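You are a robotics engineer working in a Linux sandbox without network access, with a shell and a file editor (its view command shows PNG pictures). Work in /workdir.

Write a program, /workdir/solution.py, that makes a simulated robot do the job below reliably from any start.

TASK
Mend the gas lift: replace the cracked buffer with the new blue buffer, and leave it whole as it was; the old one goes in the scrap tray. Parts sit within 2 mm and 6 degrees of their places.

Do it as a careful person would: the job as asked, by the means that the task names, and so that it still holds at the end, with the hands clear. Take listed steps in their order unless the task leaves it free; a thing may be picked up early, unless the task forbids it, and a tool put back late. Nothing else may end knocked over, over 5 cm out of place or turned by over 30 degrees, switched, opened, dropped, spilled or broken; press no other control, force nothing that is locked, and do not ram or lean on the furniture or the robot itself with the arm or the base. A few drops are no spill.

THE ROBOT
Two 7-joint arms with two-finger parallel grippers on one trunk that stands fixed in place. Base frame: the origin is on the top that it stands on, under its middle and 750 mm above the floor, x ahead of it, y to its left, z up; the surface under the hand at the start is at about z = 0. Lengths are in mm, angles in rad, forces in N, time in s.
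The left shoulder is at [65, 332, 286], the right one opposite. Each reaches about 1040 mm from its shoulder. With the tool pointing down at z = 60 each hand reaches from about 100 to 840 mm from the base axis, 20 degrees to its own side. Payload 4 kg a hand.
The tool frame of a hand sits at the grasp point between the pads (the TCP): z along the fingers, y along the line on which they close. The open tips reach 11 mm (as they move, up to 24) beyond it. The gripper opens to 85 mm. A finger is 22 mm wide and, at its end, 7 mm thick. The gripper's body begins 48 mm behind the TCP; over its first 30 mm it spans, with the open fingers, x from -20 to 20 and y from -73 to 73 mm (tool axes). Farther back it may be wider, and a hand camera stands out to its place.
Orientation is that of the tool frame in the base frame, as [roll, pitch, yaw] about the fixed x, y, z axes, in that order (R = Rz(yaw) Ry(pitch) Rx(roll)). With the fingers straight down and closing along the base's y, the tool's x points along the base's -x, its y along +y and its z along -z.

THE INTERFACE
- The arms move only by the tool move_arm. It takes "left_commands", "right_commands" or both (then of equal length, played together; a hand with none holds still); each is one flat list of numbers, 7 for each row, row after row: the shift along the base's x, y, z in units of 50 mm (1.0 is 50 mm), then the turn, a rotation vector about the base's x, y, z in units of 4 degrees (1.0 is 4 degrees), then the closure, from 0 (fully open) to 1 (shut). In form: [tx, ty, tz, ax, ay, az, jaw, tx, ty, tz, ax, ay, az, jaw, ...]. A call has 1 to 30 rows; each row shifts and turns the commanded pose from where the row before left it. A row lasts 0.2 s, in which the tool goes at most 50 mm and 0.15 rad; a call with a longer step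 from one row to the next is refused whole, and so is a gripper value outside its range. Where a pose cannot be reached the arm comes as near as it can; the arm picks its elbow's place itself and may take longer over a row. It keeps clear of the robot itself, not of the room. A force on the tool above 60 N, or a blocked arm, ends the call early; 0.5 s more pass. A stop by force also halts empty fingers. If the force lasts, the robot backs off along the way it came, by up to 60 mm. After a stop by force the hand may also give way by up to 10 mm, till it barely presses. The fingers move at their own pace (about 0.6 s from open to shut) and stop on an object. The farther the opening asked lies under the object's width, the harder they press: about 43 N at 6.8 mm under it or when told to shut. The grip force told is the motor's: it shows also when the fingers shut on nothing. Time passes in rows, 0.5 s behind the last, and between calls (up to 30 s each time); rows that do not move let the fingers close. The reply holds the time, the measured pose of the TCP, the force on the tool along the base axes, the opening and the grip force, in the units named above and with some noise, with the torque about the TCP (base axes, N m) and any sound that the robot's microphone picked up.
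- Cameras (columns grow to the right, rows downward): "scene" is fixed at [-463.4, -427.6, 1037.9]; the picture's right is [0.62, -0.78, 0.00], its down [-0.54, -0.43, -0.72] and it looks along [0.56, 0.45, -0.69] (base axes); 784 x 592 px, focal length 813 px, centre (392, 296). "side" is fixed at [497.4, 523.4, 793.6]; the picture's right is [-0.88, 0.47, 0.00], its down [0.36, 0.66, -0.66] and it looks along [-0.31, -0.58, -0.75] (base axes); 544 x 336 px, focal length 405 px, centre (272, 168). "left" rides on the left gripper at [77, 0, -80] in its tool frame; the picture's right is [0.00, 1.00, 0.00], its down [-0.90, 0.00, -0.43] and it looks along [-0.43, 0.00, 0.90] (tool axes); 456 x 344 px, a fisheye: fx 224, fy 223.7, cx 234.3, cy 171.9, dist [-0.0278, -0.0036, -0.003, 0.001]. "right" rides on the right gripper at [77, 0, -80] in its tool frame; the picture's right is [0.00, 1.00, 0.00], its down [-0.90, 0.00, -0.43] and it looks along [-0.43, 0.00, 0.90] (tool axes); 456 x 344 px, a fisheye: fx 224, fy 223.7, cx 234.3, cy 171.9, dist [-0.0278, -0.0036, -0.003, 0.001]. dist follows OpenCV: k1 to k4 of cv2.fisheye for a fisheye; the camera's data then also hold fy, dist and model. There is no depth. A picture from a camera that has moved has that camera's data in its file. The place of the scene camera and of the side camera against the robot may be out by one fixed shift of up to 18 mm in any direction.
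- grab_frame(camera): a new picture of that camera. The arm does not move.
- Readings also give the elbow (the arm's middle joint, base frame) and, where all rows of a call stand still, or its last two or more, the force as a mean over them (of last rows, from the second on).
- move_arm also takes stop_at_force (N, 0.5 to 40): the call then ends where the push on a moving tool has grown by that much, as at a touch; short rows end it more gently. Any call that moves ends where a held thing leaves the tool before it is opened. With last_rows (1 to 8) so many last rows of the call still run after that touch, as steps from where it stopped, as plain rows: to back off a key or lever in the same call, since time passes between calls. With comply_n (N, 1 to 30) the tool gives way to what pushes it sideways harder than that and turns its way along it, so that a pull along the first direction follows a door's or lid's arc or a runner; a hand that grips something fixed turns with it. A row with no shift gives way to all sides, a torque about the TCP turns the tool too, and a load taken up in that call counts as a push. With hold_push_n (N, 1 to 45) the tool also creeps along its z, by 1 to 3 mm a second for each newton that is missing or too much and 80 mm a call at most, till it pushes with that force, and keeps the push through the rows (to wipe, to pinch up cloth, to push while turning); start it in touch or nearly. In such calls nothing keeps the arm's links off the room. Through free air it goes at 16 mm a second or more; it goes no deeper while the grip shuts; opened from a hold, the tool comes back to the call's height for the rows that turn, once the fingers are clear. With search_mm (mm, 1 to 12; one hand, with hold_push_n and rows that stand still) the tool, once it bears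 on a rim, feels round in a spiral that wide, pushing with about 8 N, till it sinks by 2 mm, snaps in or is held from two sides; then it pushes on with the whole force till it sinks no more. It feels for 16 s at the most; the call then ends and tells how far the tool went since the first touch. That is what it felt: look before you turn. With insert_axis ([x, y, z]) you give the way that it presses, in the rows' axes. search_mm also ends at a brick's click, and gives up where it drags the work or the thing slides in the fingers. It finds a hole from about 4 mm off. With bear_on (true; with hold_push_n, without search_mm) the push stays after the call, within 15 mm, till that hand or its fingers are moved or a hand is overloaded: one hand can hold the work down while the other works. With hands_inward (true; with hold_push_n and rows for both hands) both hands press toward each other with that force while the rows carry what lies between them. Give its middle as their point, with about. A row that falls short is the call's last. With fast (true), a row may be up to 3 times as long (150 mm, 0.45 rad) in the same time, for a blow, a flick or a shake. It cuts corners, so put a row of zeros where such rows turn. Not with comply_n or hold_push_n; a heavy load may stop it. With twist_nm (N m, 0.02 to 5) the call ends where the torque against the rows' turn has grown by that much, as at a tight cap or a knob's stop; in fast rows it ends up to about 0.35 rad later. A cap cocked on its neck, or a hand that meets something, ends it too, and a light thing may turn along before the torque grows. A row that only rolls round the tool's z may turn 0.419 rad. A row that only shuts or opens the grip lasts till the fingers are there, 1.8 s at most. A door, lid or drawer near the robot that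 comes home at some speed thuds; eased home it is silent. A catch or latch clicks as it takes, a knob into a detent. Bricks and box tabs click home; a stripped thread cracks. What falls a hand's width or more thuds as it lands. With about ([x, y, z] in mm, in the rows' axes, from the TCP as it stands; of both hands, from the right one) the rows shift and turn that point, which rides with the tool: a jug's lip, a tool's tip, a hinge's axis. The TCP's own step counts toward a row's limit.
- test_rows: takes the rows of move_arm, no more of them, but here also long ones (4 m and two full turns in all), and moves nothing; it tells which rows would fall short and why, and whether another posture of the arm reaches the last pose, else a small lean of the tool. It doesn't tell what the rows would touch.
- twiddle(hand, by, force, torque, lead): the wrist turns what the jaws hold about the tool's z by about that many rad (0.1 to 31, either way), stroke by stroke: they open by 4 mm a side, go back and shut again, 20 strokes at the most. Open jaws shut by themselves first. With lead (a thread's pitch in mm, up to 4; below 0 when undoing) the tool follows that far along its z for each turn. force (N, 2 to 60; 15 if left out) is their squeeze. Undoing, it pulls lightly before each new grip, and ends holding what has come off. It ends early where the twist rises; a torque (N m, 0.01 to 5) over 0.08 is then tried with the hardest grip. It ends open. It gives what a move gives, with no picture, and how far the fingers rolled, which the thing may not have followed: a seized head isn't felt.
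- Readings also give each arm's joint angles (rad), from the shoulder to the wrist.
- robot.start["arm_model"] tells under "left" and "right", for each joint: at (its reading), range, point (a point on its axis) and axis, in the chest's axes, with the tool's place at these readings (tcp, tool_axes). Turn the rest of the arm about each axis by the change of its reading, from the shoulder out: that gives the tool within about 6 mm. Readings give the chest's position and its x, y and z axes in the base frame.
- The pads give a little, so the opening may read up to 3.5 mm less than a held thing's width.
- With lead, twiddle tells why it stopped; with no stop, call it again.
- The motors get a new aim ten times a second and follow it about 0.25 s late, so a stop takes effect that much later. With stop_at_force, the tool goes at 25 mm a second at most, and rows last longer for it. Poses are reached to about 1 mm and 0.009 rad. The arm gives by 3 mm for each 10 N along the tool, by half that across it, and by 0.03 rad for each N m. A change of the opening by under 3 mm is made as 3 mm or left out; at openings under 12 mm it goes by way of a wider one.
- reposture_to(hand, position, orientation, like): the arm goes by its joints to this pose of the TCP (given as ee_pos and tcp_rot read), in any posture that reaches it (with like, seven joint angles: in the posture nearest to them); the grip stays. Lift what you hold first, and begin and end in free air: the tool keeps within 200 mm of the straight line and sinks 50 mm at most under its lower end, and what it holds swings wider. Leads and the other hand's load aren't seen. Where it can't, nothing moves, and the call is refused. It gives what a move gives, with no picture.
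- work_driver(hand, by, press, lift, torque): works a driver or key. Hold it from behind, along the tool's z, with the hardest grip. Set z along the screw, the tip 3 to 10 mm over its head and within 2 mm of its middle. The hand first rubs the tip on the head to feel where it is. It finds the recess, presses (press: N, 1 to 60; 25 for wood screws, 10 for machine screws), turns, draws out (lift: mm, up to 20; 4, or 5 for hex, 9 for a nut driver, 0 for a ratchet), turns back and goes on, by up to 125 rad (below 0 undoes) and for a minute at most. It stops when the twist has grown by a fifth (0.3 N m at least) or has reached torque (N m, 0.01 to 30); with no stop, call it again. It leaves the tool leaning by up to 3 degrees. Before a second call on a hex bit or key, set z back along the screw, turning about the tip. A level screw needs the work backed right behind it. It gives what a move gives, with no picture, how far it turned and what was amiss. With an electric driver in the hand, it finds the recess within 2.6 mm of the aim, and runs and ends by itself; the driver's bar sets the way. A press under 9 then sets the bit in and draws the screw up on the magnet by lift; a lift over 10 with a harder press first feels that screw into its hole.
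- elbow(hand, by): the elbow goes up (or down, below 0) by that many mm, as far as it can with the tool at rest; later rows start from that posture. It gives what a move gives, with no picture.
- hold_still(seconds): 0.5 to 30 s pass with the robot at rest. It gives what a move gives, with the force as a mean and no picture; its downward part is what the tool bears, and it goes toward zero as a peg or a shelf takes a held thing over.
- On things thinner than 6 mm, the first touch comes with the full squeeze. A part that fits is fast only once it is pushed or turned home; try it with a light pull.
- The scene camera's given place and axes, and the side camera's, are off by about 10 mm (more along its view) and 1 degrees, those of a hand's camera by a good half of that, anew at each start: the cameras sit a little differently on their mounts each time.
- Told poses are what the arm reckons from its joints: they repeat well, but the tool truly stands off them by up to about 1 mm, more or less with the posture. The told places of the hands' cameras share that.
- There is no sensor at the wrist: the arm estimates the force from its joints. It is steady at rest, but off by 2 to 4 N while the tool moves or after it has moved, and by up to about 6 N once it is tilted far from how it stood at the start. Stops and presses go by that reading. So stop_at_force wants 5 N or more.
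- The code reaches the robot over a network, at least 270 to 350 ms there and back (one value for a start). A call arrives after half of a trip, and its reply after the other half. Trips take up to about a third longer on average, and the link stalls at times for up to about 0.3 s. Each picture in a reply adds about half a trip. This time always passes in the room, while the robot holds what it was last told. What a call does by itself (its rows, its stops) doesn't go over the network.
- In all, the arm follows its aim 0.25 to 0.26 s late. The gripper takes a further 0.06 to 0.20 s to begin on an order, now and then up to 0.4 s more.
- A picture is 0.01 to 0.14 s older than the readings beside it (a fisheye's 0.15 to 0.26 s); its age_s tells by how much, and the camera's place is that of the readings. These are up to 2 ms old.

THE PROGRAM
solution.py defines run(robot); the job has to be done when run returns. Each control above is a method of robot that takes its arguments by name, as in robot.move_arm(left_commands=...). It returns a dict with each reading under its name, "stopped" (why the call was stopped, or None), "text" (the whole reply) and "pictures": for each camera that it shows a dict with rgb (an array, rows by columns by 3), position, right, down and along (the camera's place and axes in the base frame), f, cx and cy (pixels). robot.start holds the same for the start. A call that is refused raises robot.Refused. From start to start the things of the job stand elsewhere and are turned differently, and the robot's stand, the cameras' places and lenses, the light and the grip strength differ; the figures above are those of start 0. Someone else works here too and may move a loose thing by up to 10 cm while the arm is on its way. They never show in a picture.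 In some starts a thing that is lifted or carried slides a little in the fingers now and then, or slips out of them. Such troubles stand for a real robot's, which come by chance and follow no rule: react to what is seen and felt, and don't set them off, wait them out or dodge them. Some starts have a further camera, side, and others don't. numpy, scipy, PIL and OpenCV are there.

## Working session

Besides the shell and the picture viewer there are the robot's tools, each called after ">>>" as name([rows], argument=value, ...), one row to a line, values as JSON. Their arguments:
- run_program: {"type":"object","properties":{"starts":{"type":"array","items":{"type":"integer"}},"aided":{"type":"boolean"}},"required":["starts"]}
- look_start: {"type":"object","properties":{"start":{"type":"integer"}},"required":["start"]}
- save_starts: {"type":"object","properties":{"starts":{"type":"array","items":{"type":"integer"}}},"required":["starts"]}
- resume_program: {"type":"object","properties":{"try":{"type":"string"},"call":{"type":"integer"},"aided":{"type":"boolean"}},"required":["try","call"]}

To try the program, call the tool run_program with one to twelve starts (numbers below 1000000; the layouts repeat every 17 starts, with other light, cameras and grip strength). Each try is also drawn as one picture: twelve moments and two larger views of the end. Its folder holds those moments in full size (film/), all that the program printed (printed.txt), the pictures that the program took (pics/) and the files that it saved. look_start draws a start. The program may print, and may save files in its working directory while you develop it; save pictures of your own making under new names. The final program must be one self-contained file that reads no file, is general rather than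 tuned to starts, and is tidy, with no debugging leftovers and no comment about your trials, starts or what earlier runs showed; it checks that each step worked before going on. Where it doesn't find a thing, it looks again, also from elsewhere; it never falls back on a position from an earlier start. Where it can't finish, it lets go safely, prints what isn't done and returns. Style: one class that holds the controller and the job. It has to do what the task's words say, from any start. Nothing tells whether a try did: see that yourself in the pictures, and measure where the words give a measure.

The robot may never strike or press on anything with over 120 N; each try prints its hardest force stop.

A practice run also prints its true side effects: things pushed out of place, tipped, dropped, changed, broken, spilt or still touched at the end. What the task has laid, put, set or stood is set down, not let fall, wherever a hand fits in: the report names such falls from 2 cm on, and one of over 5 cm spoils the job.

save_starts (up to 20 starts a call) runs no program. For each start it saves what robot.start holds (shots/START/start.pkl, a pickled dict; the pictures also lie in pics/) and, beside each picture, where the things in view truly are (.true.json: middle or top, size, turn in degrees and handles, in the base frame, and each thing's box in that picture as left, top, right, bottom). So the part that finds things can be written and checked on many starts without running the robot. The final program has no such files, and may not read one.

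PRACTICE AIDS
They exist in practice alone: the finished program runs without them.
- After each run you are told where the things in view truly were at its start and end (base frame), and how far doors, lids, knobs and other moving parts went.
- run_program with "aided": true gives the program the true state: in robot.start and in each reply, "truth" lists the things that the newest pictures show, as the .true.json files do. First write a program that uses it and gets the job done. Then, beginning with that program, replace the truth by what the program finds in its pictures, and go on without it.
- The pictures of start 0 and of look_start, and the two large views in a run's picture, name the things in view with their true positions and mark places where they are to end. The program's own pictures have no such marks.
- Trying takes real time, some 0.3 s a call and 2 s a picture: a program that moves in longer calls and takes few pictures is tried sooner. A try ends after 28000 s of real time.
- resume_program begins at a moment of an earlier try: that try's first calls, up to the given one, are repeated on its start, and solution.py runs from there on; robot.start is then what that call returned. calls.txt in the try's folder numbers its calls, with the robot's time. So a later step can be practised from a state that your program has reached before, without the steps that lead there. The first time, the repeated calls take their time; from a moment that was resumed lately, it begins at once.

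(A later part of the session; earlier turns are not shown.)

```bash
cd /workdir && sed -n 420,900p core.py
```

```text
        return site is not None and site.pinned and site.base is self.stand

    @staticmethod
    def is_flat(part, site):
        return part.height < 3 and site.z < PEG_SEAT

    @staticmethod
    def is_tipped(part):
        return part.axis[2] < 1

    # The arm

    def read(self, name):
        return self.reading[f'{self.hand}_{name}']

    def use_arm(self, hand):
        self.hand = hand
        start = self.robot.start
        self.axes = self.measured_axes()
        self.aim = np.r_[self.read('ee_pos'), np.arctan2(-self.axes[0, 1], self.axes[1, 1]), 0.]
        self.shoulder = self.shoulder_of(hand)
        self.other_shoulder = self.shoulder_of('left' if hand == 'right' else 'right')
        away = self.aim[:2] - self.shoulder[:2]
        twist = np.sign(start['arm_model'][hand]['axis'][6][2]) * self.read('joint angles')[6]
        turned = self.aim[3] - np.arctan2(away[1], away[0]) - twist
        self.untwisted = np.pi + 2 * np.pi * np.round((turned - np.pi) / (2 * np.pi))
        view = as_view(start['pictures'][hand], self.casts[hand])
        self.tool_in_camera = (start[f'{hand}_ee_pos'] - view.eye) @ view.axes

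    def shoulder_of(self, hand):
        start = self.robot.start
        point = np.array(start['arm_model'][hand]['point'])
        return start['chest position'] + np.r_[point[0, :2], point[1, 2]] @ np.array(start['chest axes'])

    def rows(self, poses):
        rows, before, axes = [], self.aim, self.axes
        for pose in poses:
            turn = Rotation.from_matrix(tool_axes(pose) @ axes.T).as_rotvec()
            rows.append([*(pose - before)[:3] / 50, *np.degrees(turn) / 4, 1 - self.opening / FULL_OPENING])
            before, axes = pose, tool_axes(pose)
        return rows

    def command(self, rows):
        return {f'{self.hand}_commands': [float(value) for row in rows for value in row]}

    def reachable(self, poses):
        lengths = [np.linalg.norm(self.wrist(pose)) for pose in (self.aim, *self.steps(poses, 35))]
        if min(lengths) < min(REACH[0] - 13, lengths[0] - 1):
            return False
        text = self.robot.test_rows(**self.command(self.rows(poses)))['text']
        if 'fall short' in text: self.dev('REFUSED', np.array(poses[-1]), len(poses), text[:420].replace('\n', ' / '))  #D
        return 'fall short' not in text

    def steps(self, goals, stride, start=None):
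        poses = [self.aim if start is None else start]
        for goal in goals:
            change = goal - poses[-1]
            count = int(np.ceil(max(np.linalg.norm(change[:3]) / stride, np.linalg.norm(change[3:]) / .11, 1e-6)))
            poses.extend(np.linspace(poses[-1], goal, count + 1)[1:])
        return poses[1:]

    def drive(self, rows, **options):
        self.reading = self.robot.move_arm(**self.command(rows), **options)
        self.dev_text()  #D
        for line in self.reading['text'].splitlines():
            if line.startswith('heard'):
                self.heard += re.findall('pop|snap|thud', line)

    def play(self, poses, **options):
        """Goes through the poses, one a row. Tells whether the arm stopped on the way."""
        for first in range(0, len(poses), 30):
            chunk = poses[first:first + 30]
            self.drive(self.rows(chunk), **options)
            stopped = self.reading['stopped'] or 'out of reach' in self.reading['text']
            if stopped:
                self.aim = min(chunk, key=self.distance_to).copy()
                self.follow_tool()
                self.aim[2] = self.read('ee_pos')[2]
            else:
                self.aim, self.axes = chunk[-1].copy(), tool_axes(chunk[-1])
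            self.check_grip()
            if stopped:
                return True
        return False

    def measured_axes(self):
        return Rotation.from_euler('xyz', self.read('tcp_rot')).as_matrix()

    def distance_to(self, pose):
        return np.linalg.norm(pose[:3] - self.read('ee_pos')) + 100 * np.linalg.norm(tool_axes(pose) - self.measured_axes())

    def follow_tool(self):
        """Takes the measured pose as the commanded one where the two have parted."""
        place, measured = np.array(self.read('ee_pos')), self.measured_axes()
        self.aim[:3] = np.where(abs(place - self.aim[:3]) > .8, place, self.aim[:3])
        parted = Rotation.from_matrix(measured @ tool_axes(self.aim).T)
        self.axes = measured if parted.magnitude() > .015 else tool_axes(self.aim)
        if parted.magnitude() > .04:
            self.aim[3:] += parted.as_rotvec() @ np.c_[UP, measured[:, 1]]

    def check_grip(self):
        if self.held is not None and self.read('width') < self.opening + 2:
            part, self.held, self.hang = self.held, None, FINGER
            part.stray = True
            raise RuntimeError(f'the {part.name} slipped out of the fingers')

    def move(self, *goals, stride=35.):
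        """A move through free air that ends at rest. It is made up for once if it ends astray."""
        for way in (goals, goals[-1:]):
            if self.play(self.steps(way, stride) + [goals[-1]] * 3):
                raise RuntimeError(f"the arm stopped: {self.reading['stopped'] or 'out of reach'}")
            astray = np.linalg.norm(self.read('ee_pos') - self.aim[:3])
            self.follow_tool()
            if astray < 4:
                return
            self.dev('ASTRAY', self.aim - goals[-1])  #D
        raise RuntimeError('the arm did not get to where it was sent')

    def feel_down(self, lowest, expected):
        """Sinks till it touches, and tells whether it did. At an unexpected height a touch has to come twice."""
        last = np.inf
        while self.aim[2] > lowest + .6:
            heights = [self.aim[2]]
            while heights[-1] > lowest:
                close = any(z - 3 < heights[-1] < z + 7 for z in (*expected, last))
                heights.append(max(lowest, heights[-1] - (1. if close else 4.)))
            poses = [self.aim + (z - self.aim[2]) * RISE for z in heights[1:]]
            if not self.play(poses + poses[-1:], stop_at_force=7):
                break
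            self.dev('touch', self.aim[2] - np.array(expected))  #D
            if any(abs(self.aim[2] - z) < 1 for z in (*expected, last)):
                return True
            last = self.aim[2]
        return False

    def press(self, force, **options):
        """Pushes straight down with a steady force."""
        self.drive(self.rows([self.aim] * (2 if options else 10)), hold_push_n=force, **options)
        self.aim[:3] = self.read('ee_pos') - (0 if options else GIVE * force) * UP
        self.axes = self.measured_axes()
        self.check_grip()

    def set_jaws(self, *openings):
        self.drive([[0] * 6 + [1 - opening / FULL_OPENING] for opening in openings])
        self.opening = openings[-1]
        if self.reading['stopped']:
            self.follow_tool()

    def route(self, start, goal, hang):
        """Up, across and down, as high as the things on the way need and the arm's length allows."""
        distance, leaning = np.linalg.norm((goal - start)[:2]), max(abs(start[4]), abs(goal[4])) > .5
        if distance < 25 and abs(goal - start)[3:].max() < .2:
            return [goal]
        line, things = np.linspace(start, goal, 7), self.obstacles()
        near = np.linalg.norm(line[:, None, :2] - things[:, :2], axis=-1).min(0) < things[:, 2] + 135
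        height = max(start[2], goal[2], CRUISE[0] * (distance > 200 or leaning), *(things[near, 3] + hang + 20))
        for pose in line:
            pose[2] = min(height, CRUISE[1])
            while pose[2] > min(start[2], goal[2]) + 5 and not leaning and (
                    self.overreach(pose) > max(self.overreach(pose - 5 * RISE), 4)):
                pose[2] -= 5
        return [*line, goal]

    def can_travel(self, goal):
        return self.reachable(self.route(self.aim, goal, self.hang))

    def travel(self, goal, gently=False):
        if not self.can_travel(goal):
            raise RuntimeError('a place is out of reach')
        way = self.route(self.aim, goal, self.hang)
        if gently and way[:-1]:
            self.move(*way[:-1])
            way = way[-1:]
        self.move(*way, stride=12 if gently else 35)

    # Choosing how to stand

    def wrist(self, pose):
        return pose[:3] - WRIST * tool_axes(pose)[:, 2] - self.shoulder

    def overreach(self, pose):
        """By about how far a pose lies outside the easy range of the elbow and of the wrist's bend."""
        wrist = self.wrist(pose)
        length = np.linalg.norm(wrist)
        cosine = (length ** 2 + FOREARM ** 2 - UPPER_ARM ** 2) / (2 * length * FOREARM)
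        forearm_rise = np.arcsin(wrist[2] / length) - np.arccos(np.clip(cosine, -1, 1))
        bend = forearm_rise + pose[4] * np.cos(pose[3] - np.arctan2(wrist[1], wrist[0]))
        return max(REACH[0] - length, length - REACH[1], 200 * (bend - .38), 0)

    def obstacles(self, but=None):
        """Upright cylinders (x, y, radius, top) that the hand has to keep clear of."""
        things = [[*self.stand.pose[:2], 17 if self.tube.site and not self.tube.site.pinned else 27, ROD_TOP + 4],
                  [*self.stand.pose[:2], 23, 50]]
        things += [[*self.where(peg), 7, PEG_TOP] for peg in self.pegs + self.pins]
        for part in self.loose_parts():
            ends = (-.4, 0, .4) if self.is_tipped(part) else (0,)
            things += [[*self.where(part.site) + end * part.height * part.axis[:2], part.radius,
                        part.site.z + 2 * depth(part, part.axis) + 2] for end in ends if part is not but]
        return np.array(things)

    def loose_parts(self):
        return [part for part in self.parts if part.site and not self.is_seat(part.site)]

    def strain(self, pose, rise=0.):
        """A cost for working from a pose up to rise above it: zero if it is in easy reach."""
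        wrist = self.wrist(pose)
        twist = pose[3] - np.arctan2(wrist[1], wrist[0]) - self.untwisted
        cost = .4 * max(self.overreach(pose), self.overreach(pose + rise * RISE)) + 20 * max(abs(twist) - 2.45, 0)
        return cost + .15 * max(205 - np.linalg.norm((wrist + self.shoulder - self.other_shoulder)[:2]), 0)

    def crowding(self, pose, opening, obstacles, floor=0.):
        """A cost for how near the hand comes to things that rise above a floor: zero if it has room."""
        fingers = [[x, side * (opening / 2 + y), z, radius] for x in (-6, 6) for side in (-1, 1)
                   for y, z, radius in ((0, 18, 7), (4, 18, 7), (8, 0, 10))]
        spheres = np.r_[HAND, fingers]
        centres = pose[:3] + spheres[:, :3] @ tool_axes(pose).T
        xy, z, radii = centres[:, :2], centres[:, 2], spheres[:, 3]
        beside = np.c_[np.linalg.norm(xy[:, None] - obstacles[:, :2], axis=-1) - obstacles[:, 2],
                       beyond(self.stand, xy), beyond(self.board, xy), abs(beyond(self.tray, xy) + 1) - 1]
        tops = np.r_[obstacles[:, 3], PLATE_TOP, BOARD_TOP, TRAY_RIM]
        above = z[:, None] - tops
        gaps = np.hypot(np.maximum(beside, 0), np.maximum(above, 0)) + np.minimum(np.maximum(beside, above), 0)
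        gaps = np.r_[gaps[:, tops > floor].min(1, initial=99) - radii, (z - floor - radii)[:len(HAND)]]
        if self.table:
            gaps = np.r_[gaps, (self.headroom(xy) + .5 * z - radii)[z - radii < CRUISE[0]]]
        return .5 * max(6 - gaps.min(), 0)

    def grasp_pose(self, part, yaw, lean):
        """The pose that grips a part where it is. The fingers' low corner is as low whatever the lean."""
        site, slope = part.site, abs(np.sin(lean)) + 1e-9
        if self.is_tipped(part):
            waist = max(depth(part, part.axis), 10)
            inside = min(11, (waist - 2 - 4 * np.cos(lean)) / slope)
            behind = min(13, (waist - 2 - inside * slope) / np.cos(lean))
            offset = tool_axes([0, 0, 0, yaw, lean]) @ [np.sign(lean) * (inside - 11), 0, FINGER - behind]
            return np.r_[at_height(self.where(site), site.z + waist) - offset, yaw, lean]
        hang, reach, inside = part.hang + part.trim, 18, min(11, .3 * max(part.height, 6) / slope)
        if self.is_flat(part, site):
            hang, reach, inside = FINGER - .4, FINGER, 1
        ahead = np.sign(lean) * (reach * slope - 11 + inside)
        height = site.z + hang - FINGER * (1 - np.cos(lean)) + 11 * slope
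        return np.r_[self.where(site) + ahead * heading(yaw), height, yaw, lean]

    def middle(self, part):
        return at_height(self.where(part.site), part.site.z + depth(part, part.axis))

    def grip_at(self, part, pose):
        middle, axis = [self.middle(part) - pose[:3], part.axis] @ tool_axes(pose)
        return SimpleNamespace(middle=middle, axis=axis, width=part.height if abs(axis[1]) > .7 else 2 * part.radius)

    def put_pose(self, part, grip, site, yaw, lean):
        """The pose that rests a held part on a site."""
        axes = tool_axes([0, 0, 0, yaw, lean])
        return np.r_[at_height(self.where(site), site.z + depth(part, axes @ grip.axis)) - axes @ grip.middle, yaw, lean]

    def lift_at(self, part, site):
        """How far the hand hovers above its grasp at a site."""
        return 16. if self.is_flat(part, site) else max(site.top - site.z, min(part.height, 10)) + HOVER

    @staticmethod
    def opening_for(width):
        return width + max(11, .4 * width)

    def easiest(self, part, site, width, poses, liked_yaw):
        """(cost, pose) of the two easiest of some poses for handling a part at a site."""
        obstacles = self.obstacles(part)
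        obstacles = obstacles[np.linalg.norm(obstacles[:, :2] - self.where(site), axis=1) > 6 + 15 * (site.z > 50)]
        costs = [self.strain(pose, self.lift_at(part, site)) + .5 * abs(pose[3] - liked_yaw)
                 + self.crowding(pose, self.opening_for(width), obstacles, min(site.z, PLATE_TOP)) for pose in poses]
        if self.is_flat(part, site):        # the pinch holds at some yaws only, so no two tries should be alike
            costs += self.random.uniform(0, 1, len(costs))
        return [(costs[index], poses[index]) for index in np.argsort(costs)[:2]]

    def yaws(self, step):
        return self.work_yaw + np.radians(np.arange(-300, 301, step))

    def holds(self, part):
        """The ways to hold a part, as (yaws to choose from, lean, further lean that turns it on the way)."""
        if self.held:
            return [([], self.aim[4], 0)]
        yaws = self.yaws(6 if part.stray or self.is_flat(part, part.site) else 12)
        if not self.is_tipped(part):
            least, most = FLAT_LEAN * self.is_flat(part, part.site), .6 if part.stray else part.lean
            return [(yaws, lean, 0) for lean in np.arange(-8, 9) * .075 if least - .01 < abs(lean) < most + .01]
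        choices, turn = [yaws], np.arccos(part.axis[2]).clip(1.2, 1.9) if part is self.tube else 1.25
        if part.axis[2] > -1:
            toward = np.arctan2(part.axis[1], part.axis[0])
            toward += np.round((self.work_yaw - toward) / np.pi) * np.pi
            choices = [toward + np.pi * (quarters / 2 + np.array([-2, 0]))
                       for quarters in ((0, 2) if part is self.tube else (0, 1, 2, 3))]
        leans = np.arange(-4, 3) * .15
        return [(yaws, *way) for yaws in choices for lean in leans
                for way in ((lean, 0), (lean, turn), (lean + turn, -turn))]

    def plan(self, part, targets):
        """The target, and the poses at both ends, of the easiest way to bring a part to one of the targets.

        A part that has fallen over is turned toward upright on the way, if there is room for that.
        """
        plans, liked_yaw = [], self.work_yaw + self.is_tipped(part) * self.random.uniform(-1.5, 1.5)
        for yaws, lean, turn in self.holds(part):
            starts, grip = [(0, None)] * 2, self.grip
            if not self.held:
                poses = [self.grasp_pose(part, yaw, lean) for yaw in yaws]
                grip = self.grip_at(part, poses[0])
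                starts = self.easiest(part, part.site, grip.width, poses, self.work_yaw)
            rise = (tool_axes([0, 0, 0, 0, lean + turn]) @ grip.axis)[2]
            quarters = round(np.arccos(np.clip(abs(rise) if part.bore else rise, -1, 1)) / (np.pi / 2))
            cost = 12 * quarters + 4 * (abs(lean) + abs(lean + turn))
            if turn and quarters >= round(np.arccos(part.axis[2]) / (np.pi / 2)) or starts[0][0] > 40:
                continue
            for target in targets:
                poses = [self.put_pose(part, grip, target, yaw, lean + turn) for yaw in self.yaws(12)]
                ends = self.easiest(part, target, grip.width, poses, liked_yaw)
                plans += [(cost + first + second, target, start, end)
                          for (first, start), (second, end) in zip(starts, ends)]
        for cost, target, start, end in sorted(plans, key=lambda plan: plan[0])[:40]:
            way = [self.aim]
            if not self.held:
                above = start + self.lift_at(part, part.site) * RISE
                way = [*self.route(self.aim, above, FINGER), start, above]
            hover = end + self.lift_at(part, target) * RISE
            if self.reachable([*way, *self.route(way[-1], hover, end[2] - target.z), end]):
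                self.dev('plan', part.name, cost, start, end)  #D
                return target, start, end
        raise RuntimeError(f'there is no way to carry the {part.name}')

    # Seeing

    def look(self):
        view = as_view(self.robot.grab_frame(camera=self.hand)['pictures'][self.hand], self.casts[self.hand])
        self.dev_picture()  #D
        view.tool = view.eye + view.axes @ self.tool_in_camera
        return remounted(view, self.mount)

    def survey(self):
        """Finds the stand, the board and the tray roughly, from higher up if the first pictures don't do."""
        views = [as_view(self.robot.start['pictures'][name], cast) for name, cast in self.casts.items()]
        for attempt in range(2):
            scores = {}
            for thing in self.slabs:
                thing.pose, scores[thing.name] = find_square(views, thing)
            self.dev('survey', scores)  #D
            if min(scores.values()) > .45:
                return
            views = []
            for hand in ('left', 'right'):
                self.use_arm(hand)
                self.move(np.r_[self.shoulder[0] + 330, .6 * self.shoulder[1], 480, self.aim[3], 0])
                views.append(self.look())
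        raise RuntimeError(f'the {min(scores, key=scores.get)} was not found')

    def choose_arm(self):
        """Takes the arm with the most reach to spare, and puts the other one aside."""
        places = ((self.stand, 190, 0), (self.stand, 360, 0), (self.board, 40, 0), (self.tray, 35, 90))

        def spare(hand):
            lengths = [(np.linalg.norm(np.r_[thing.pose[:2], z + WRIST] - self.shoulder_of(hand)), allowance)
                       for thing, z, allowance in places]
            return min(min(length - REACH[0], REACH[1] - length) + allowance for length, allowance in lengths)

        idle, working = sorted(('left', 'right'), key=spare)
        self.dev('arm', working, spare(working), spare(idle))  #D
        pegs = self.board.pose[:2] + grid((0, 0), 60, 60).reshape(-1, 2)
        ends = np.r_[pegs, [self.stand.pose[:2], self.tray.pose[:2]]]
        self.use_arm(idle)
        self.fold_arm(np.linspace(self.shoulder_of(working)[:2], ends, 12).reshape(-1, 2))
        self.use_arm(working)

        def strain(yaw):
            poses = [np.r_[xy, 40, yaw, 0] for xy in pegs]
            return (3 * self.strain(np.r_[self.stand.pose[:2], 200, yaw, 0]) + .05 * abs(yaw - self.aim[3]) + np.mean(
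                [self.strain(pose) + self.crowding(pose, 36, self.obstacles(), BOARD_TOP) for pose in poses]))

        self.work_yaw = min(self.aim[3] + np.arange(-3.2, 3.3, .1), key=strain)

    def fold_arm(self, busy):
        """Draws the hand in to its shoulder, and swings it no farther than it takes to leave busy places free."""
        away = self.aim[:2] - self.shoulder[:2]
        bearing = np.arctan2(away[1], away[0])

        def folded(swing):
            return np.r_[self.shoulder[:2] + 165 * heading(bearing + swing), 440, self.aim[3] + swing, 0]

        def cost(swing):
            return max(250 - np.linalg.norm(busy - folded(swing)[:2], axis=1).min(), 0) / 30 + abs(swing)

        for swing in sorted(np.sign(self.shoulder[1]) * np.arange(0, 2.5, .1), key=cost):
            way = [folded(part) for part in np.linspace(0, swing, 6)]
            if self.reachable(way):
                self.dev('fold', swing, cost(swing), way[-1])  #D
                self.move(*way)
                return

    def calibrate(self):
        """Finds how the camera truly sits on the hand, by looking at the stand and the board from all sides."""
        away = self.stand.pose[:2] - self.shoulder[:2]
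        inward = np.sign(np.arctan2(away[1], away[0]) + self.untwisted - self.work_yaw)
        views = []
        for turn, ahead, z in ((0, 30, 340), (1, 40, 290), (2, 0, 265), (2, 65, 250), (1, 0, 265), (0, 65, 250),
                               (0, 0, 265)):
            yaw = self.work_yaw + inward * turn
            goal = np.r_[self.stand.pose[:2] + ahead * heading(yaw), z, yaw, 0]
            if self.can_travel(goal):
                self.travel(goal)
                views.append(self.look())
                if len(views) == 1:
                    self.stand.pose = find_square(views, self.stand)[0]
        if len(views) < 4:
            raise RuntimeError('the stand is out of reach')
        self.stand.pose, self.board.pose = (find_square(views, thing)[0] for thing in (self.stand, self.board))

        def outlines(values):
            lines = []
            for view in (remounted(view, values[:6]) for view in views):
                lines += [slab_outline(view, values[6:9], self.stand.half, self.stand.top),
                          slab_outline(view, values[9:12], values[12:14], self.board.top),
                          round_outline(view, values[6:8] + values[14:], cap.radius, cap.seat, cap.seat + 13.5)]
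            return lines

        cap = self.cap
        fields = [tinted(view, tint) for view in views for tint in (self.stand.tint, self.board.tint, (1, -1, 0))]
        guess = np.r_[np.zeros(6), self.stand.pose, self.board.pose, self.board.half, 0, 0]
        spread = [6] * 3 + [.012] * 3 + [10, 10, .1] * 2 + [3, 3, 1, 1]
        values, share = fit_outlines(fields, outlines, guess, spread, (20, 14, 10, 6, 3, 2))
        self.dev('calibration', len(views), share, values[:3], 1000 * values[3:6], values[6:])  #D
        if share < .5:
            raise RuntimeError('the stand and the board could not be measured')
        self.mount, self.stand.pose, self.board.pose, self.board.half = np.split(values[:14], [6, 9, 12])
        self.views = [remounted(view, self.mount) for view in views]
        self.track(self.stand, self.views[-1])
        rod = fit_outlines(fields[-1:], lambda xy: [round_outline(self.views[-1], xy, cap.radius, cap.seat,
                                                                  cap.seat + 13.5)], values[6:8], [3, 3], (4, 2))[0]
        self.rod = self.site(self.stand, rod, ROD_TOP)
        self.dev('rod offset', self.rod.spot)  #D
        for part in (*self.covering, self.old_buffer):
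            part.site = self.seat(part)

    def track(self, thing, view):
        """Updates the pose of the stand, the board or the tray from a view. Tells whether it was seen."""
        if thing is self.tray:
            pose, score = find_square([view], thing)
            self.dev('track tray', pose, score)  #D
            if score > .55:
                thing.pose = pose
            return score > .55
        field, guess = tinted(view, thing.tint), thing.pose
        for attempt in range(2):
            pose, share = fit_outlines([field], lambda pose: [slab_outline(view, pose, thing.half, thing.top)],
                                       guess, [10, 10, .1], (10, 5, 2))
            self.dev('track', thing.name, pose - thing.pose, share)  #D
            if share > .4:
                thing.pose = pose
                return True
            guess = find_square([view], thing)[0]
            guess[2] += np.round((thing.pose[2] - guess[2]) / (np.pi / 2)) * np.pi / 2
        return False

    def overlook(self, xy, z, yaw=None):
        """A view down on a place, from a pose within easy reach near it, with the camera facing along a yaw."""
        yaws = self.work_yaw + (np.array([0, -.6, .6]) if yaw is None else np.arange(-3, 3.1, .6))
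        obstacles, facing = self.obstacles(), heading(self.work_yaw if yaw is None else yaw)
        choices = [np.r_[cell, z, turned, 0] for cell in grid(xy, 120, 20).reshape(-1, 2) for turned in yaws]

        def cost(pose):
            off_centre = np.linalg.norm(pose[:2] - 15 * heading(pose[3]) - xy)
            sight = clear_line(pose[:3] + tool_axes(pose) @ CAMERA, at_height(xy, 10), obstacles[:1])
            return (self.strain(pose) + self.crowding(pose, self.opening, obstacles) + off_centre / 40
                    + np.linalg.norm(heading(pose[3]) - facing) + .1 * max(15 - sight, 0) * (z < ROD_TOP))

        for pose in sorted(choices, key=cost)[:40:4]:
            if self.can_travel(pose):
                self.travel(pose)
                return self.look()
        raise RuntimeError('a place to look at is out of reach')

    def map_board(self):
        """Finds the pegs and the new buffer."""
        view = self.overlook(self.board.pose[:2], 130)
        self.views.append(view)
        if not self.track(self.board, view):
```

```bash
cd /workdir && sed -n 900,1400p core.py
```

```text
        if not self.track(self.board, view):
            raise RuntimeError('the peg board was not found')
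        rims = [(7, 0, False), (7, PEG_SEAT - BOARD_TOP, True), (3, PEG_TOP - BOARD_TOP - 1, True)]
        cells = self.board.pose[:2] + grid((0, 0), 84, 1.5).reshape(-1, 2) @ spin(self.board.pose[2]).T
        scores = rim_scores(view, at_height(cells, BOARD_TOP), rims)
        for _ in range(8):
            xy, score = match_rims(view, cells[scores.argmax()], BOARD_TOP, rims, 1.5)
            scores[np.linalg.norm(cells - xy, axis=1) < 20] = -1
            blue = colour_map([view], 'blue', at_height(grid(xy, 4, 2), PEG_SEAT)).mean()
            self.dev('peg', self.site(self.board, xy, 0).spot, score, blue)  #D
            if score > .14 and blue < .3:
                kind = self.pegs if score > .28 and len(self.pegs) < 5 else self.pins
                kind.append(self.site(self.board, xy, PEG_SEAT, PEG_TOP, True))
        self.map_table()
        for site in self.guesses(self.new_buffer, view)[:1]:
            self.new_buffer.site = self.sight(self.new_buffer, site, view)

    def map_table(self):
        """Notes where the first views showed the bare table top, and how far it is from there to tall things."""
        cells = grid(self.stand.pose, 480, 5)
        green = np.max([colour_map([view], 'green', at_height(cells, 0)) for view in self.views], 0) > .5
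        bare = cv2.morphologyEx(np.uint8(green), cv2.MORPH_CLOSE, np.ones((2, 2), np.uint8)) > 0
        low = bare | (np.min([beyond(slab, cells) for slab in self.slabs], 0) < 25)
        self.table = SimpleNamespace(cells=cells, bare=bare, headroom=distances(low) - distances(~low))

    def headroom(self, points):
        pixels = (np.reshape(points, (1, -1, 2)) - self.table.cells[0, 0])[..., ::-1] / 5
        return sample(self.table.headroom, pixels, cv2.INTER_LINEAR)[0]

    def ground(self, xy):
        """The site on whatever lies under a point: the stand's plate, the board, the tray or the table."""
        for slab in self.slabs:
            if beyond(slab, xy) < 0:
                return self.site(slab, xy, slab.floor, TRAY_RIM * (slab is self.tray))
        return self.site(None, xy, 0.)

    def floors(self, points):
        return np.max([slab.floor * (beyond(slab, points) < 0) for slab in self.slabs], 0)

    def match(self, part, xy, z, view, span):
        """The best place near xy for a part, and how well its rims match there, and whether the colour is right."""
        xy, score = match_rims(view, xy, z, part.rims, span)
        share = sample(coloured(view, part.colour), project(view, part.face + at_height(xy, z)),
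                       cv2.INTER_LINEAR).mean()
        self.last_match = score, share  #D
        return xy, score, share > (.55 if part.colour == 'steel' else .3)

    def sight(self, part, site, view):
        """The site of a part that shows at or near this one, or None."""
        span = 3 if site.pinned else max(7.5, .6 * part.radius)
        xy, score, in_colour = self.match(part, self.where(site), site.z, view, span)
        self.dev('sight', part.name, 'seat' if self.is_seat(site) else site.z, xy - self.where(site), self.last_match)  #D
        if score < .15 or not in_colour:
            return None
        return site if self.is_seat(site) else self.site(site.base, xy, site.z, site.top, site.pinned)

    def guesses(self, part, view):
        """The sites in a view where a part may be, the likeliest first."""
        metal, obstacles = part.colour in METALS, self.obstacles()
        places = find_circles(view, part.radius, 5 + part.rims[0][1]) if metal else find_blobs(view, part)
        sites = []
        for site in map(self.ground, places):
            xy = self.where(site)
            clear = clear_line(view.eye, at_height(xy, site.z + min(part.height, 30)), obstacles)
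            if clear > 4 and self.headroom(xy) > 0 and (part.colour != self.tray.colour or beyond(self.tray, xy) > 15):
                sites.append(site)
        if not metal:
            return sites[:3]
        sites += self.free_pegs(part) if part.colour == 'steel' else []
        matches = [self.match(part, self.where(site), site.z, view, 3 if site.pinned else 7.5) for site in sites]
        scores = np.array([score * (1 if in_colour else .5) for _, score, in_colour in matches])
        self.dev('guesses', part.name, scores)  #D
        return [sites[index] for index in np.argsort(-scores)[:3] if scores[index] > .2]

    def examine(self, part, site):
        """Looks closely for a part at about a site. Notes where it is and how it lies, if it is there."""
        xy, z = self.where(site), max(site.top, site.z + part.height) + FINGER + HOVER
        upright_only = part.colour in METALS or site.z >= PEG_SEAT
        if upright_only or part is self.tube:
            view = self.overlook(xy, z)
            if site.pinned:
                self.track(site.base, view)
            part.site, part.axis = self.sight(part, site, view), UP
            if upright_only or part.site:
                return
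        views = [self.overlook(xy + way * heading(self.work_yaw + np.pi / 2), max(z, 100)) for way in (-55, 55)]
        tips = [(0, 0), (np.pi / 2, np.pi / 2)] + [(1.15, 1.5)] * (part is self.tube)
        fits = [fit_shape(views, part, xy, self.floors, tip) for tip in tips]
        score, middle, axis = fits[np.argmax([fit[0] - .025 * rank for rank, fit in enumerate(fits)])]
        self.dev('shape', part.name, np.array([fit[0] for fit in fits]), middle, axis)  #D
        if score < .35:
            return
        if not part.bore:
            axis = axis * self.closed_way(part, middle, axis, views)
        site = self.ground(middle[:2])
        part.site, part.axis = self.site(site.base, middle[:2], middle[2] - depth(part, axis), site.top), axis

    def closed_way(self, part, middle, axis, views):
        """1 if an axis points to the closed end of the cap or the tube, else -1."""
        if axis[2] == 1:
            first, other = np.mean([openness(view, part, middle, axis) for view in views]), 1
        else:
            first, other = (openness(self.overlook((middle + (part.height / 2 + 40) * end)[:2], middle[2] + 75,
                                                   np.arctan2(-end[1], -end[0])), part, middle, end)
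                            for end in (axis, -axis))
        self.dev('openness', first, float(other))  #D
        return 1 if first < other else -1

    def search(self, part):
        """Yields the sites where a lost part may be: first where it is likely, then from views all over the table."""
        yield from part.leads
        part.stray = True
        if part is self.tube:
            yield self.site(self.stand, self.where(self.rod), ROD_TOP + 2 - part.height, ROD_TOP)
        around = self.stand.pose[:2] + 170 * heading(np.arange(6) * np.pi / 3 + part.effort)
        tried = []
        for xy in (self.stand.pose[:2], self.board.pose[:2], self.tray.pose[:2], *around):
            try:
                view = self.overlook(xy, CRUISE[0] + 20)
            except RuntimeError:
                continue
            for slab in self.slabs:
                self.track(slab, view)
            for site in self.guesses(part, view):
                if all(np.linalg.norm(self.where(site) - place) > 10 for place in tried):
                    tried.append(self.where(site))
                    yield site

    def find(self, part):
        self.opening = FULL_OPENING
        for site in self.search(part):
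            self.examine(part, site)
            if part.site:
                part.stray &= not part.site.pinned
                return
        raise RuntimeError(f'the {part.name} was not found')

    # Places for parts

    def room(self, xy, part):
        """The distance from a point to the nearest thing other than this part."""
        things = self.obstacles(part)
        return (np.linalg.norm(things[:, :2] - xy, axis=1) - things[:, 2]).min()

    def free_pegs(self, part):
        """The pegs with room for a part round them."""
        return [peg for peg in self.pegs if all(
            np.linalg.norm(self.where(peg) - self.where(other.site)) > other.radius + part.radius + 6
            for other in self.loose_parts() if other is not part)]

    def parking(self, part):
        """Free places where a part can wait: pegs for washers, the table for the tube, else the bare board.

        The greasy washer may cling inside the tube and drop when that is set down. So the tube is first stood
        over the cap, whose top catches the washer where the fingers can get round it.
        """
        if self.is_tipped(part):
            return self.free_table(part)
        if part is self.old_buffer:
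            return [self.ground(self.tray.pose[:2])]
        if part is self.tube:
            catcher = self.cap.site
            if self.is_seat(self.greasy_washer.site) and catcher and (
                    self.room(self.where(catcher), self.cap) > part.radius + 3):
                return [self.site(catcher.base, self.where(catcher), catcher.z, catcher.z + self.cap.height + 2)]
            return self.free_table(part)
        if part.colour == 'steel':
            return self.free_pegs(part)
        cells = self.board.pose[:2] + grid((0, 0), 70, 5).reshape(-1, 2) @ spin(self.board.pose[2]).T
        rooms = np.array([self.room(xy, part) for xy in cells])
        costs = [self.strain(np.r_[xy, 35, self.work_yaw, 0], 150 if part is self.cap else 40) + .2 * max(42 - room, 0)
                 + 50 * (room < part.radius + 7) + 50 * (part is self.cap and room < 31)
                 for xy, room in zip(cells, rooms)]
        return self.best_of(self.board, BOARD_TOP, 40, cells, costs)

    def free_table(self, part):
        cells, free = self.table.cells, self.table.bare.copy()
        for slab in self.slabs:
            free[beyond(slab, cells) < 0] = False
        for other in self.loose_parts():
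            free[np.linalg.norm(cells - self.where(other.site), axis=-1) < 50] &= other is part and self.is_tipped(part)
        room, headroom = (field[::4, ::4].ravel() for field in (distances(free), self.table.headroom))
        cells = cells[::4, ::4].reshape(-1, 2)[room > 50]
        cramped = (np.maximum(95 - room, 0) + 1.5 * np.maximum(125 - headroom, 0))[room > 50]
        posts = np.array([self.shoulder[:2], self.other_shoulder[:2], (0, 0)])
        costs = [self.strain(np.r_[xy, FINGER, self.work_yaw, 0], 300) + .05 * lack
                 + .03 * max(240 - np.linalg.norm(xy - posts, axis=1).min(), 0)
                 + .003 * np.linalg.norm(xy - self.stand.pose[:2]) for xy, lack in zip(cells, cramped)]
        return self.best_of(None, 0., 70, cells, costs)

    def best_of(self, base, z, apart, cells, costs):
        """Sites at the cheapest few cells that lie well apart."""
        chosen = []
        for index in np.argsort(costs):
            if len(chosen) < 3 and costs[index] < min(costs) + 4 and all(
                    np.linalg.norm(cells[index] - xy) > apart for xy in chosen):
                chosen.append(cells[index])
        self.dev('sites', np.array(chosen), min(costs))  #D
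        return [self.site(base, xy, z) for xy in chosen]

    # Handling

    def look_at(self, site):
        """A view from above a site. It is an error if the thing that bears the site has been moved."""
        view, expected = self.look(), self.where(site)
        if site.base and not (self.track(site.base, view) and np.linalg.norm(self.where(site) - expected) < 25):
            raise RuntimeError(f'the {site.base.name} is not where it was')
        return view

    def pick(self, part, pose):
        """Grips a part and lifts it. A flat washer often escapes; it is then left for another try."""
        width, flat = self.grip_at(part, pose).width, self.is_flat(part, part.site)
        self.opening = self.opening_for(width)
        self.travel(pose + self.lift_at(part, part.site) * RISE, part.stray)
        view = self.look() if part.stray else self.look_at(part.site)
        site, part.leads = part.site, [part.site]
        if not self.is_tipped(part):
            site = part.site = self.sight(part, site, view)
        if site is None:
            raise RuntimeError(f'the {part.name} is not where it was')
        pose = self.grasp_pose(part, *pose[3:])
        offset = [0, np.median(self.jaw_middles)]
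        above = np.r_[pose[:2] + (self.aim - np.r_[view.tool, 0, 0])[:2] - spin(pose[3]) @ offset, self.aim[2:]]
        self.play(self.steps([above - 8 * RISE], 10))
        if self.feel_down(pose[2] - 3 * flat, [pose[2] - 2 * (not flat)]):
            if self.aim[2] > pose[2] + 3:
                part.site = part.site if site.pinned else None
                raise RuntimeError(f'something is in the way of the {part.name}')
            self.play([self.aim + (-1 if flat else 1.3) * RISE])
        self.set_jaws(*np.repeat(width + np.array([3, -1, -5] if flat else [6, 2.5, -1, -7]),
                                 [2, 2, 4] if flat else [2, 2, 3, 4]))
        self.dev('grip', part.name, self.read('width'), self.read('finger_force'), self.read('force'), self.read('ee_pos') - pose[:3], offset)  #D
        too_wide = self.read('width') > width + 1.5
        if too_wide or self.read('width') < max(width - 3.5, self.opening + 2):
            if flat:
                self.set_jaws(*[self.opening_for(width)] * 3)
                self.move(above, stride=10)
                return
            part.trim = np.clip(part.trim + (.9 if too_wide else -.9), -1.8, 1.8)
            part.site = part.site if site.pinned else None
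            raise RuntimeError(f'the {part.name} was not gripped')
        self.grip = self.grip_at(part, np.r_[pose[:2], self.aim[2:]])
        self.held, self.hang, part.site, part.leads = part, self.aim[2] - site.z, None, [site]
        start = self.aim
        self.play(self.steps([start + 16 * RISE], 1 if part is self.cap else 2))
        self.dev('lifted', self.read('force'), self.read('ee_pos') - self.aim[:3])  #D
        self.move(start + self.lift_at(part, site) * RISE, stride=12)

    def in_hand(self, view):
        """Where the held part is seen between the fingers, and whether it still sits as it was gripped."""
        part, turn, z = self.held, spin(self.aim[3]), view.tool[2] - self.hang
        gripped = (view.tool + tool_axes(self.aim) @ self.grip.middle)[:2]
        if self.is_tipped(part):
            return gripped, False
        xy, score = match_rims(view, gripped, z, part.rims, 9)
        along, across = (xy - gripped) @ turn
        self.dev('in hand', part.name, along, across, score, self.read('width'))  #D
        if score < .17 or abs(across) > 3.2:
            return gripped, False
        self.jaw_middles.append(across)
        return gripped + turn @ [along, np.median(self.jaw_middles)], abs(along) < 3.5

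    def put(self, part, site, pose):
        pose = self.put_pose(part, self.grip, site, *pose[3:])
        self.hang, part.leads = pose[2] - site.z, [site, *part.leads[:1]]
        self.travel(pose + self.lift_at(part, site) * RISE, self.is_tipped(part))
        view = self.look_at(site)
        xy, true_grip = self.in_hand(view)
        if self.is_seat(site) and not true_grip:
            raise RuntimeError(f'the {part.name} has slid in the fingers')
        pose[:2] = self.where(site) + view.tool[:2] - xy
        self.play(self.steps([pose + (self.aim[2] - pose[2] - 8) * RISE], 10))
        if site.pinned:
            self.thread(part, site, pose)
        elif not self.feel_down(pose[2] - 12, [pose[2]]) or self.aim[2] > pose[2] + 16:
            raise RuntimeError(f'the {part.name} did not come down on free ground')
        self.let_go()
        doubtful = not site.pinned and (part.stray or not true_grip)
        part.site, part.leads, part.stray = site, [site], False
        washer = self.greasy_washer
        if part is self.tube and not site.pinned and self.is_seat(washer.site):
            under = self.site(site.base, self.where(site), site.z + self.cap.height * bool(site.top))
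            washer.site, washer.leads = None, [under, washer.site]
        self.move(self.aim + self.lift_at(part, site) * RISE, stride=12)
        part.site = None if doubtful else self.sight(part, site, self.look_at(site))

    def thread(self, part, site, pose):
        """Lowers the held part over the rod or a peg, down to the pose, feeling for the hole where it catches."""
        entry = site.top + self.hang - (125 if part is self.tube else 0)
        slack = 3 if self.is_seat(site) else 4.5
        for attempt in range(3):
            if attempt:
                self.press(8, search_mm=4, insert_axis=[0, 0, -1])
            if self.aim[2] > pose[2] + slack:
                self.feel_down(pose[2] - 8, [entry, pose[2]])
            short = self.read('ee_pos')[2] - pose[2]
            self.dev('down', attempt, short, self.aim[2] - entry, self.read('force'))  #D
            if -5 < short < slack:
                return
            if short < 0:
                break
        raise RuntimeError(f'the {part.name} did not go down to its place')

    def let_go(self):
        self.held, self.hang = None, FINGER
        self.set_jaws(*np.repeat([self.grip.width + 3, self.opening_for(self.grip.width)], 3))

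    def carry(self, part, targets):
        """Brings a part, which may be in the hand already, to the handiest of the targets."""
        target, start, end = self.plan(part, targets)
        if not self.held:
            self.heard = []
            self.pick(part, start)
        if self.held:
            self.put(part, target, end)

    def cap_is_fast(self):
        return [sound for sound in self.heard if sound != 'thud'][-1:] == ['snap']

    def press_cap(self):
        """Presses the cap home with the shut fingers. If it won't snap, it is taken off to be set on anew."""
        site = self.cap.site
        poses = [self.grasp_pose(self.cap, yaw, 0) for yaw in self.yaws(12)]
        yaw = self.easiest(self.cap, site, 0, poses, self.work_yaw)[0][1][3]
        top = site.z + self.cap.height + FINGER
        self.opening = 0.
        self.travel(np.r_[self.where(site), top + HOVER, yaw, 0])
        self.look_at(site)
        self.move(np.r_[self.where(site), top + 12, yaw, 0], stride=10)
        for attempt in range(2):
            if not self.cap_is_fast() and self.feel_down(top - 6, [top, top + 1]):
                self.dev('cap top', self.aim[2] - top)  #D
                self.press(45)
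                self.dev('pressed', self.aim[2] - top, self.read('force'))  #D
                self.move(np.r_[self.where(site), top + 12, yaw, 0], stride=10)
        self.move(np.r_[self.where(site), top + HOVER, yaw, 0], stride=10)
        if not self.cap_is_fast():
            self.carry(self.cap, self.parking(self.cap))
            raise RuntimeError('the cap did not snap home')

    def back_off(self):
        """Rises clear of everything after a mishap, and looks where the stand, the board and the tray are."""
        if not self.held:
            self.set_jaws(*[min(self.opening + 18, FULL_OPENING)] * 4)
        over_rod = np.linalg.norm(self.aim[:2] - self.stand.pose[:2]) < 60
        pose = np.r_[self.aim[:2], ROD_TOP + HOVER + self.hang if over_rod else CRUISE[0], self.aim[3:]]
        while not over_rod and pose[2] > self.aim[2] + 40 and not self.reachable([pose]):
            pose[2] -= 30
        self.move(pose, stride=12)
        view = self.look()
        for thing in self.slabs:
            self.track(thing, view)

    # The job

    def tube_hides(self, part):
        """Whether the tube has been stood over the place where a lost part is expected."""
        tube = self.tube.site
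        return tube and not tube.pinned and part.site is None and (
            np.linalg.norm(self.where(tube) - self.where(part.leads[0])) < self.tube.radius)

    def next_step(self):
        """The part to see to next and what to do with it, from where all parts are; None when all is done."""
        def bring(part, targets):
            return part, lambda: self.carry(part, targets(part))

        if self.held:
            return bring(self.held, self.parking)
        if self.tube_hides(self.greasy_washer):
            return bring(self.tube, self.free_table)
        for part in (self.tube, *self.parts):
            if part.site is None:
                return part, lambda: self.find(part)
            if self.is_tipped(part) or self.is_flat(part, part.site) or part.stray:
                return bring(part, self.parking)
        if self.old_buffer.site.base is not self.tray:
            return bring(next(part for part in self.parts if self.is_seat(part.site) or part is self.old_buffer),
                         self.parking)
        for part in (self.new_buffer, *self.covering[::-1]):
            if not self.is_seat(part.site):
                return bring(part, lambda _: [self.seat(part)])
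        return None if self.cap_is_fast() else (self.cap, self.press_cap)

    def prepare(self):
        self.survey()
        self.choose_arm()
        self.calibrate()
        self.map_board()

    def mend(self):
        shaken = False
        while step := self.next_step():
            part, action = step
            part.effort += 1
            if part.effort > PATIENCE:
                raise RuntimeError(f'all tries with the {part.name} have failed')
            try:
                if shaken:
                    shaken = False
                    self.back_off()
                else:
                    action()
            except (RuntimeError, self.robot.Refused) as mishap:
                self.dev('MISHAP', mishap, self.read('width'), self.aim)  #D
                self.robot.grab_frame(camera=self.hand); self.dev_picture()  #D
                print(f'Trying again because {mishap}.')
                part.effort += 2
                part.stray |= part is self.held
                shaken = True
        self.move(self.aim + 40 * RISE)

    def give_up(self):
        """Sets down what is held, wherever the hand is, and rises clear."""
        try:
            if self.held:
                self.feel_down(self.hang - 5, [self.hang])
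                self.let_go()
            self.back_off()
        except (RuntimeError, self.robot.Refused) as trouble:
            print(f'The hand may not be clear: {trouble}.')

    def left_to_do(self):
        jobs = ['put the cracked buffer in the scrap tray'] * (
            self.old_buffer.site is None or self.old_buffer.site.base is not self.tray)
        jobs += [f'fit the {part.name}' for part in (self.new_buffer, *self.covering[::-1])
                 if not self.is_seat(part.site)]
        return ', '.join(jobs or ['press the cap home'])

    def run(self):
        try:
            self.prepare()
            self.mend()
            print('The gas lift is mended.')
        except (RuntimeError, self.robot.Refused) as trouble:
            if self.rod:
                self.give_up()
            print(f'Stopped because {trouble}. Not done: {self.left_to_do()}.')


def run(robot):
    GasLiftRepair(robot).run()
```

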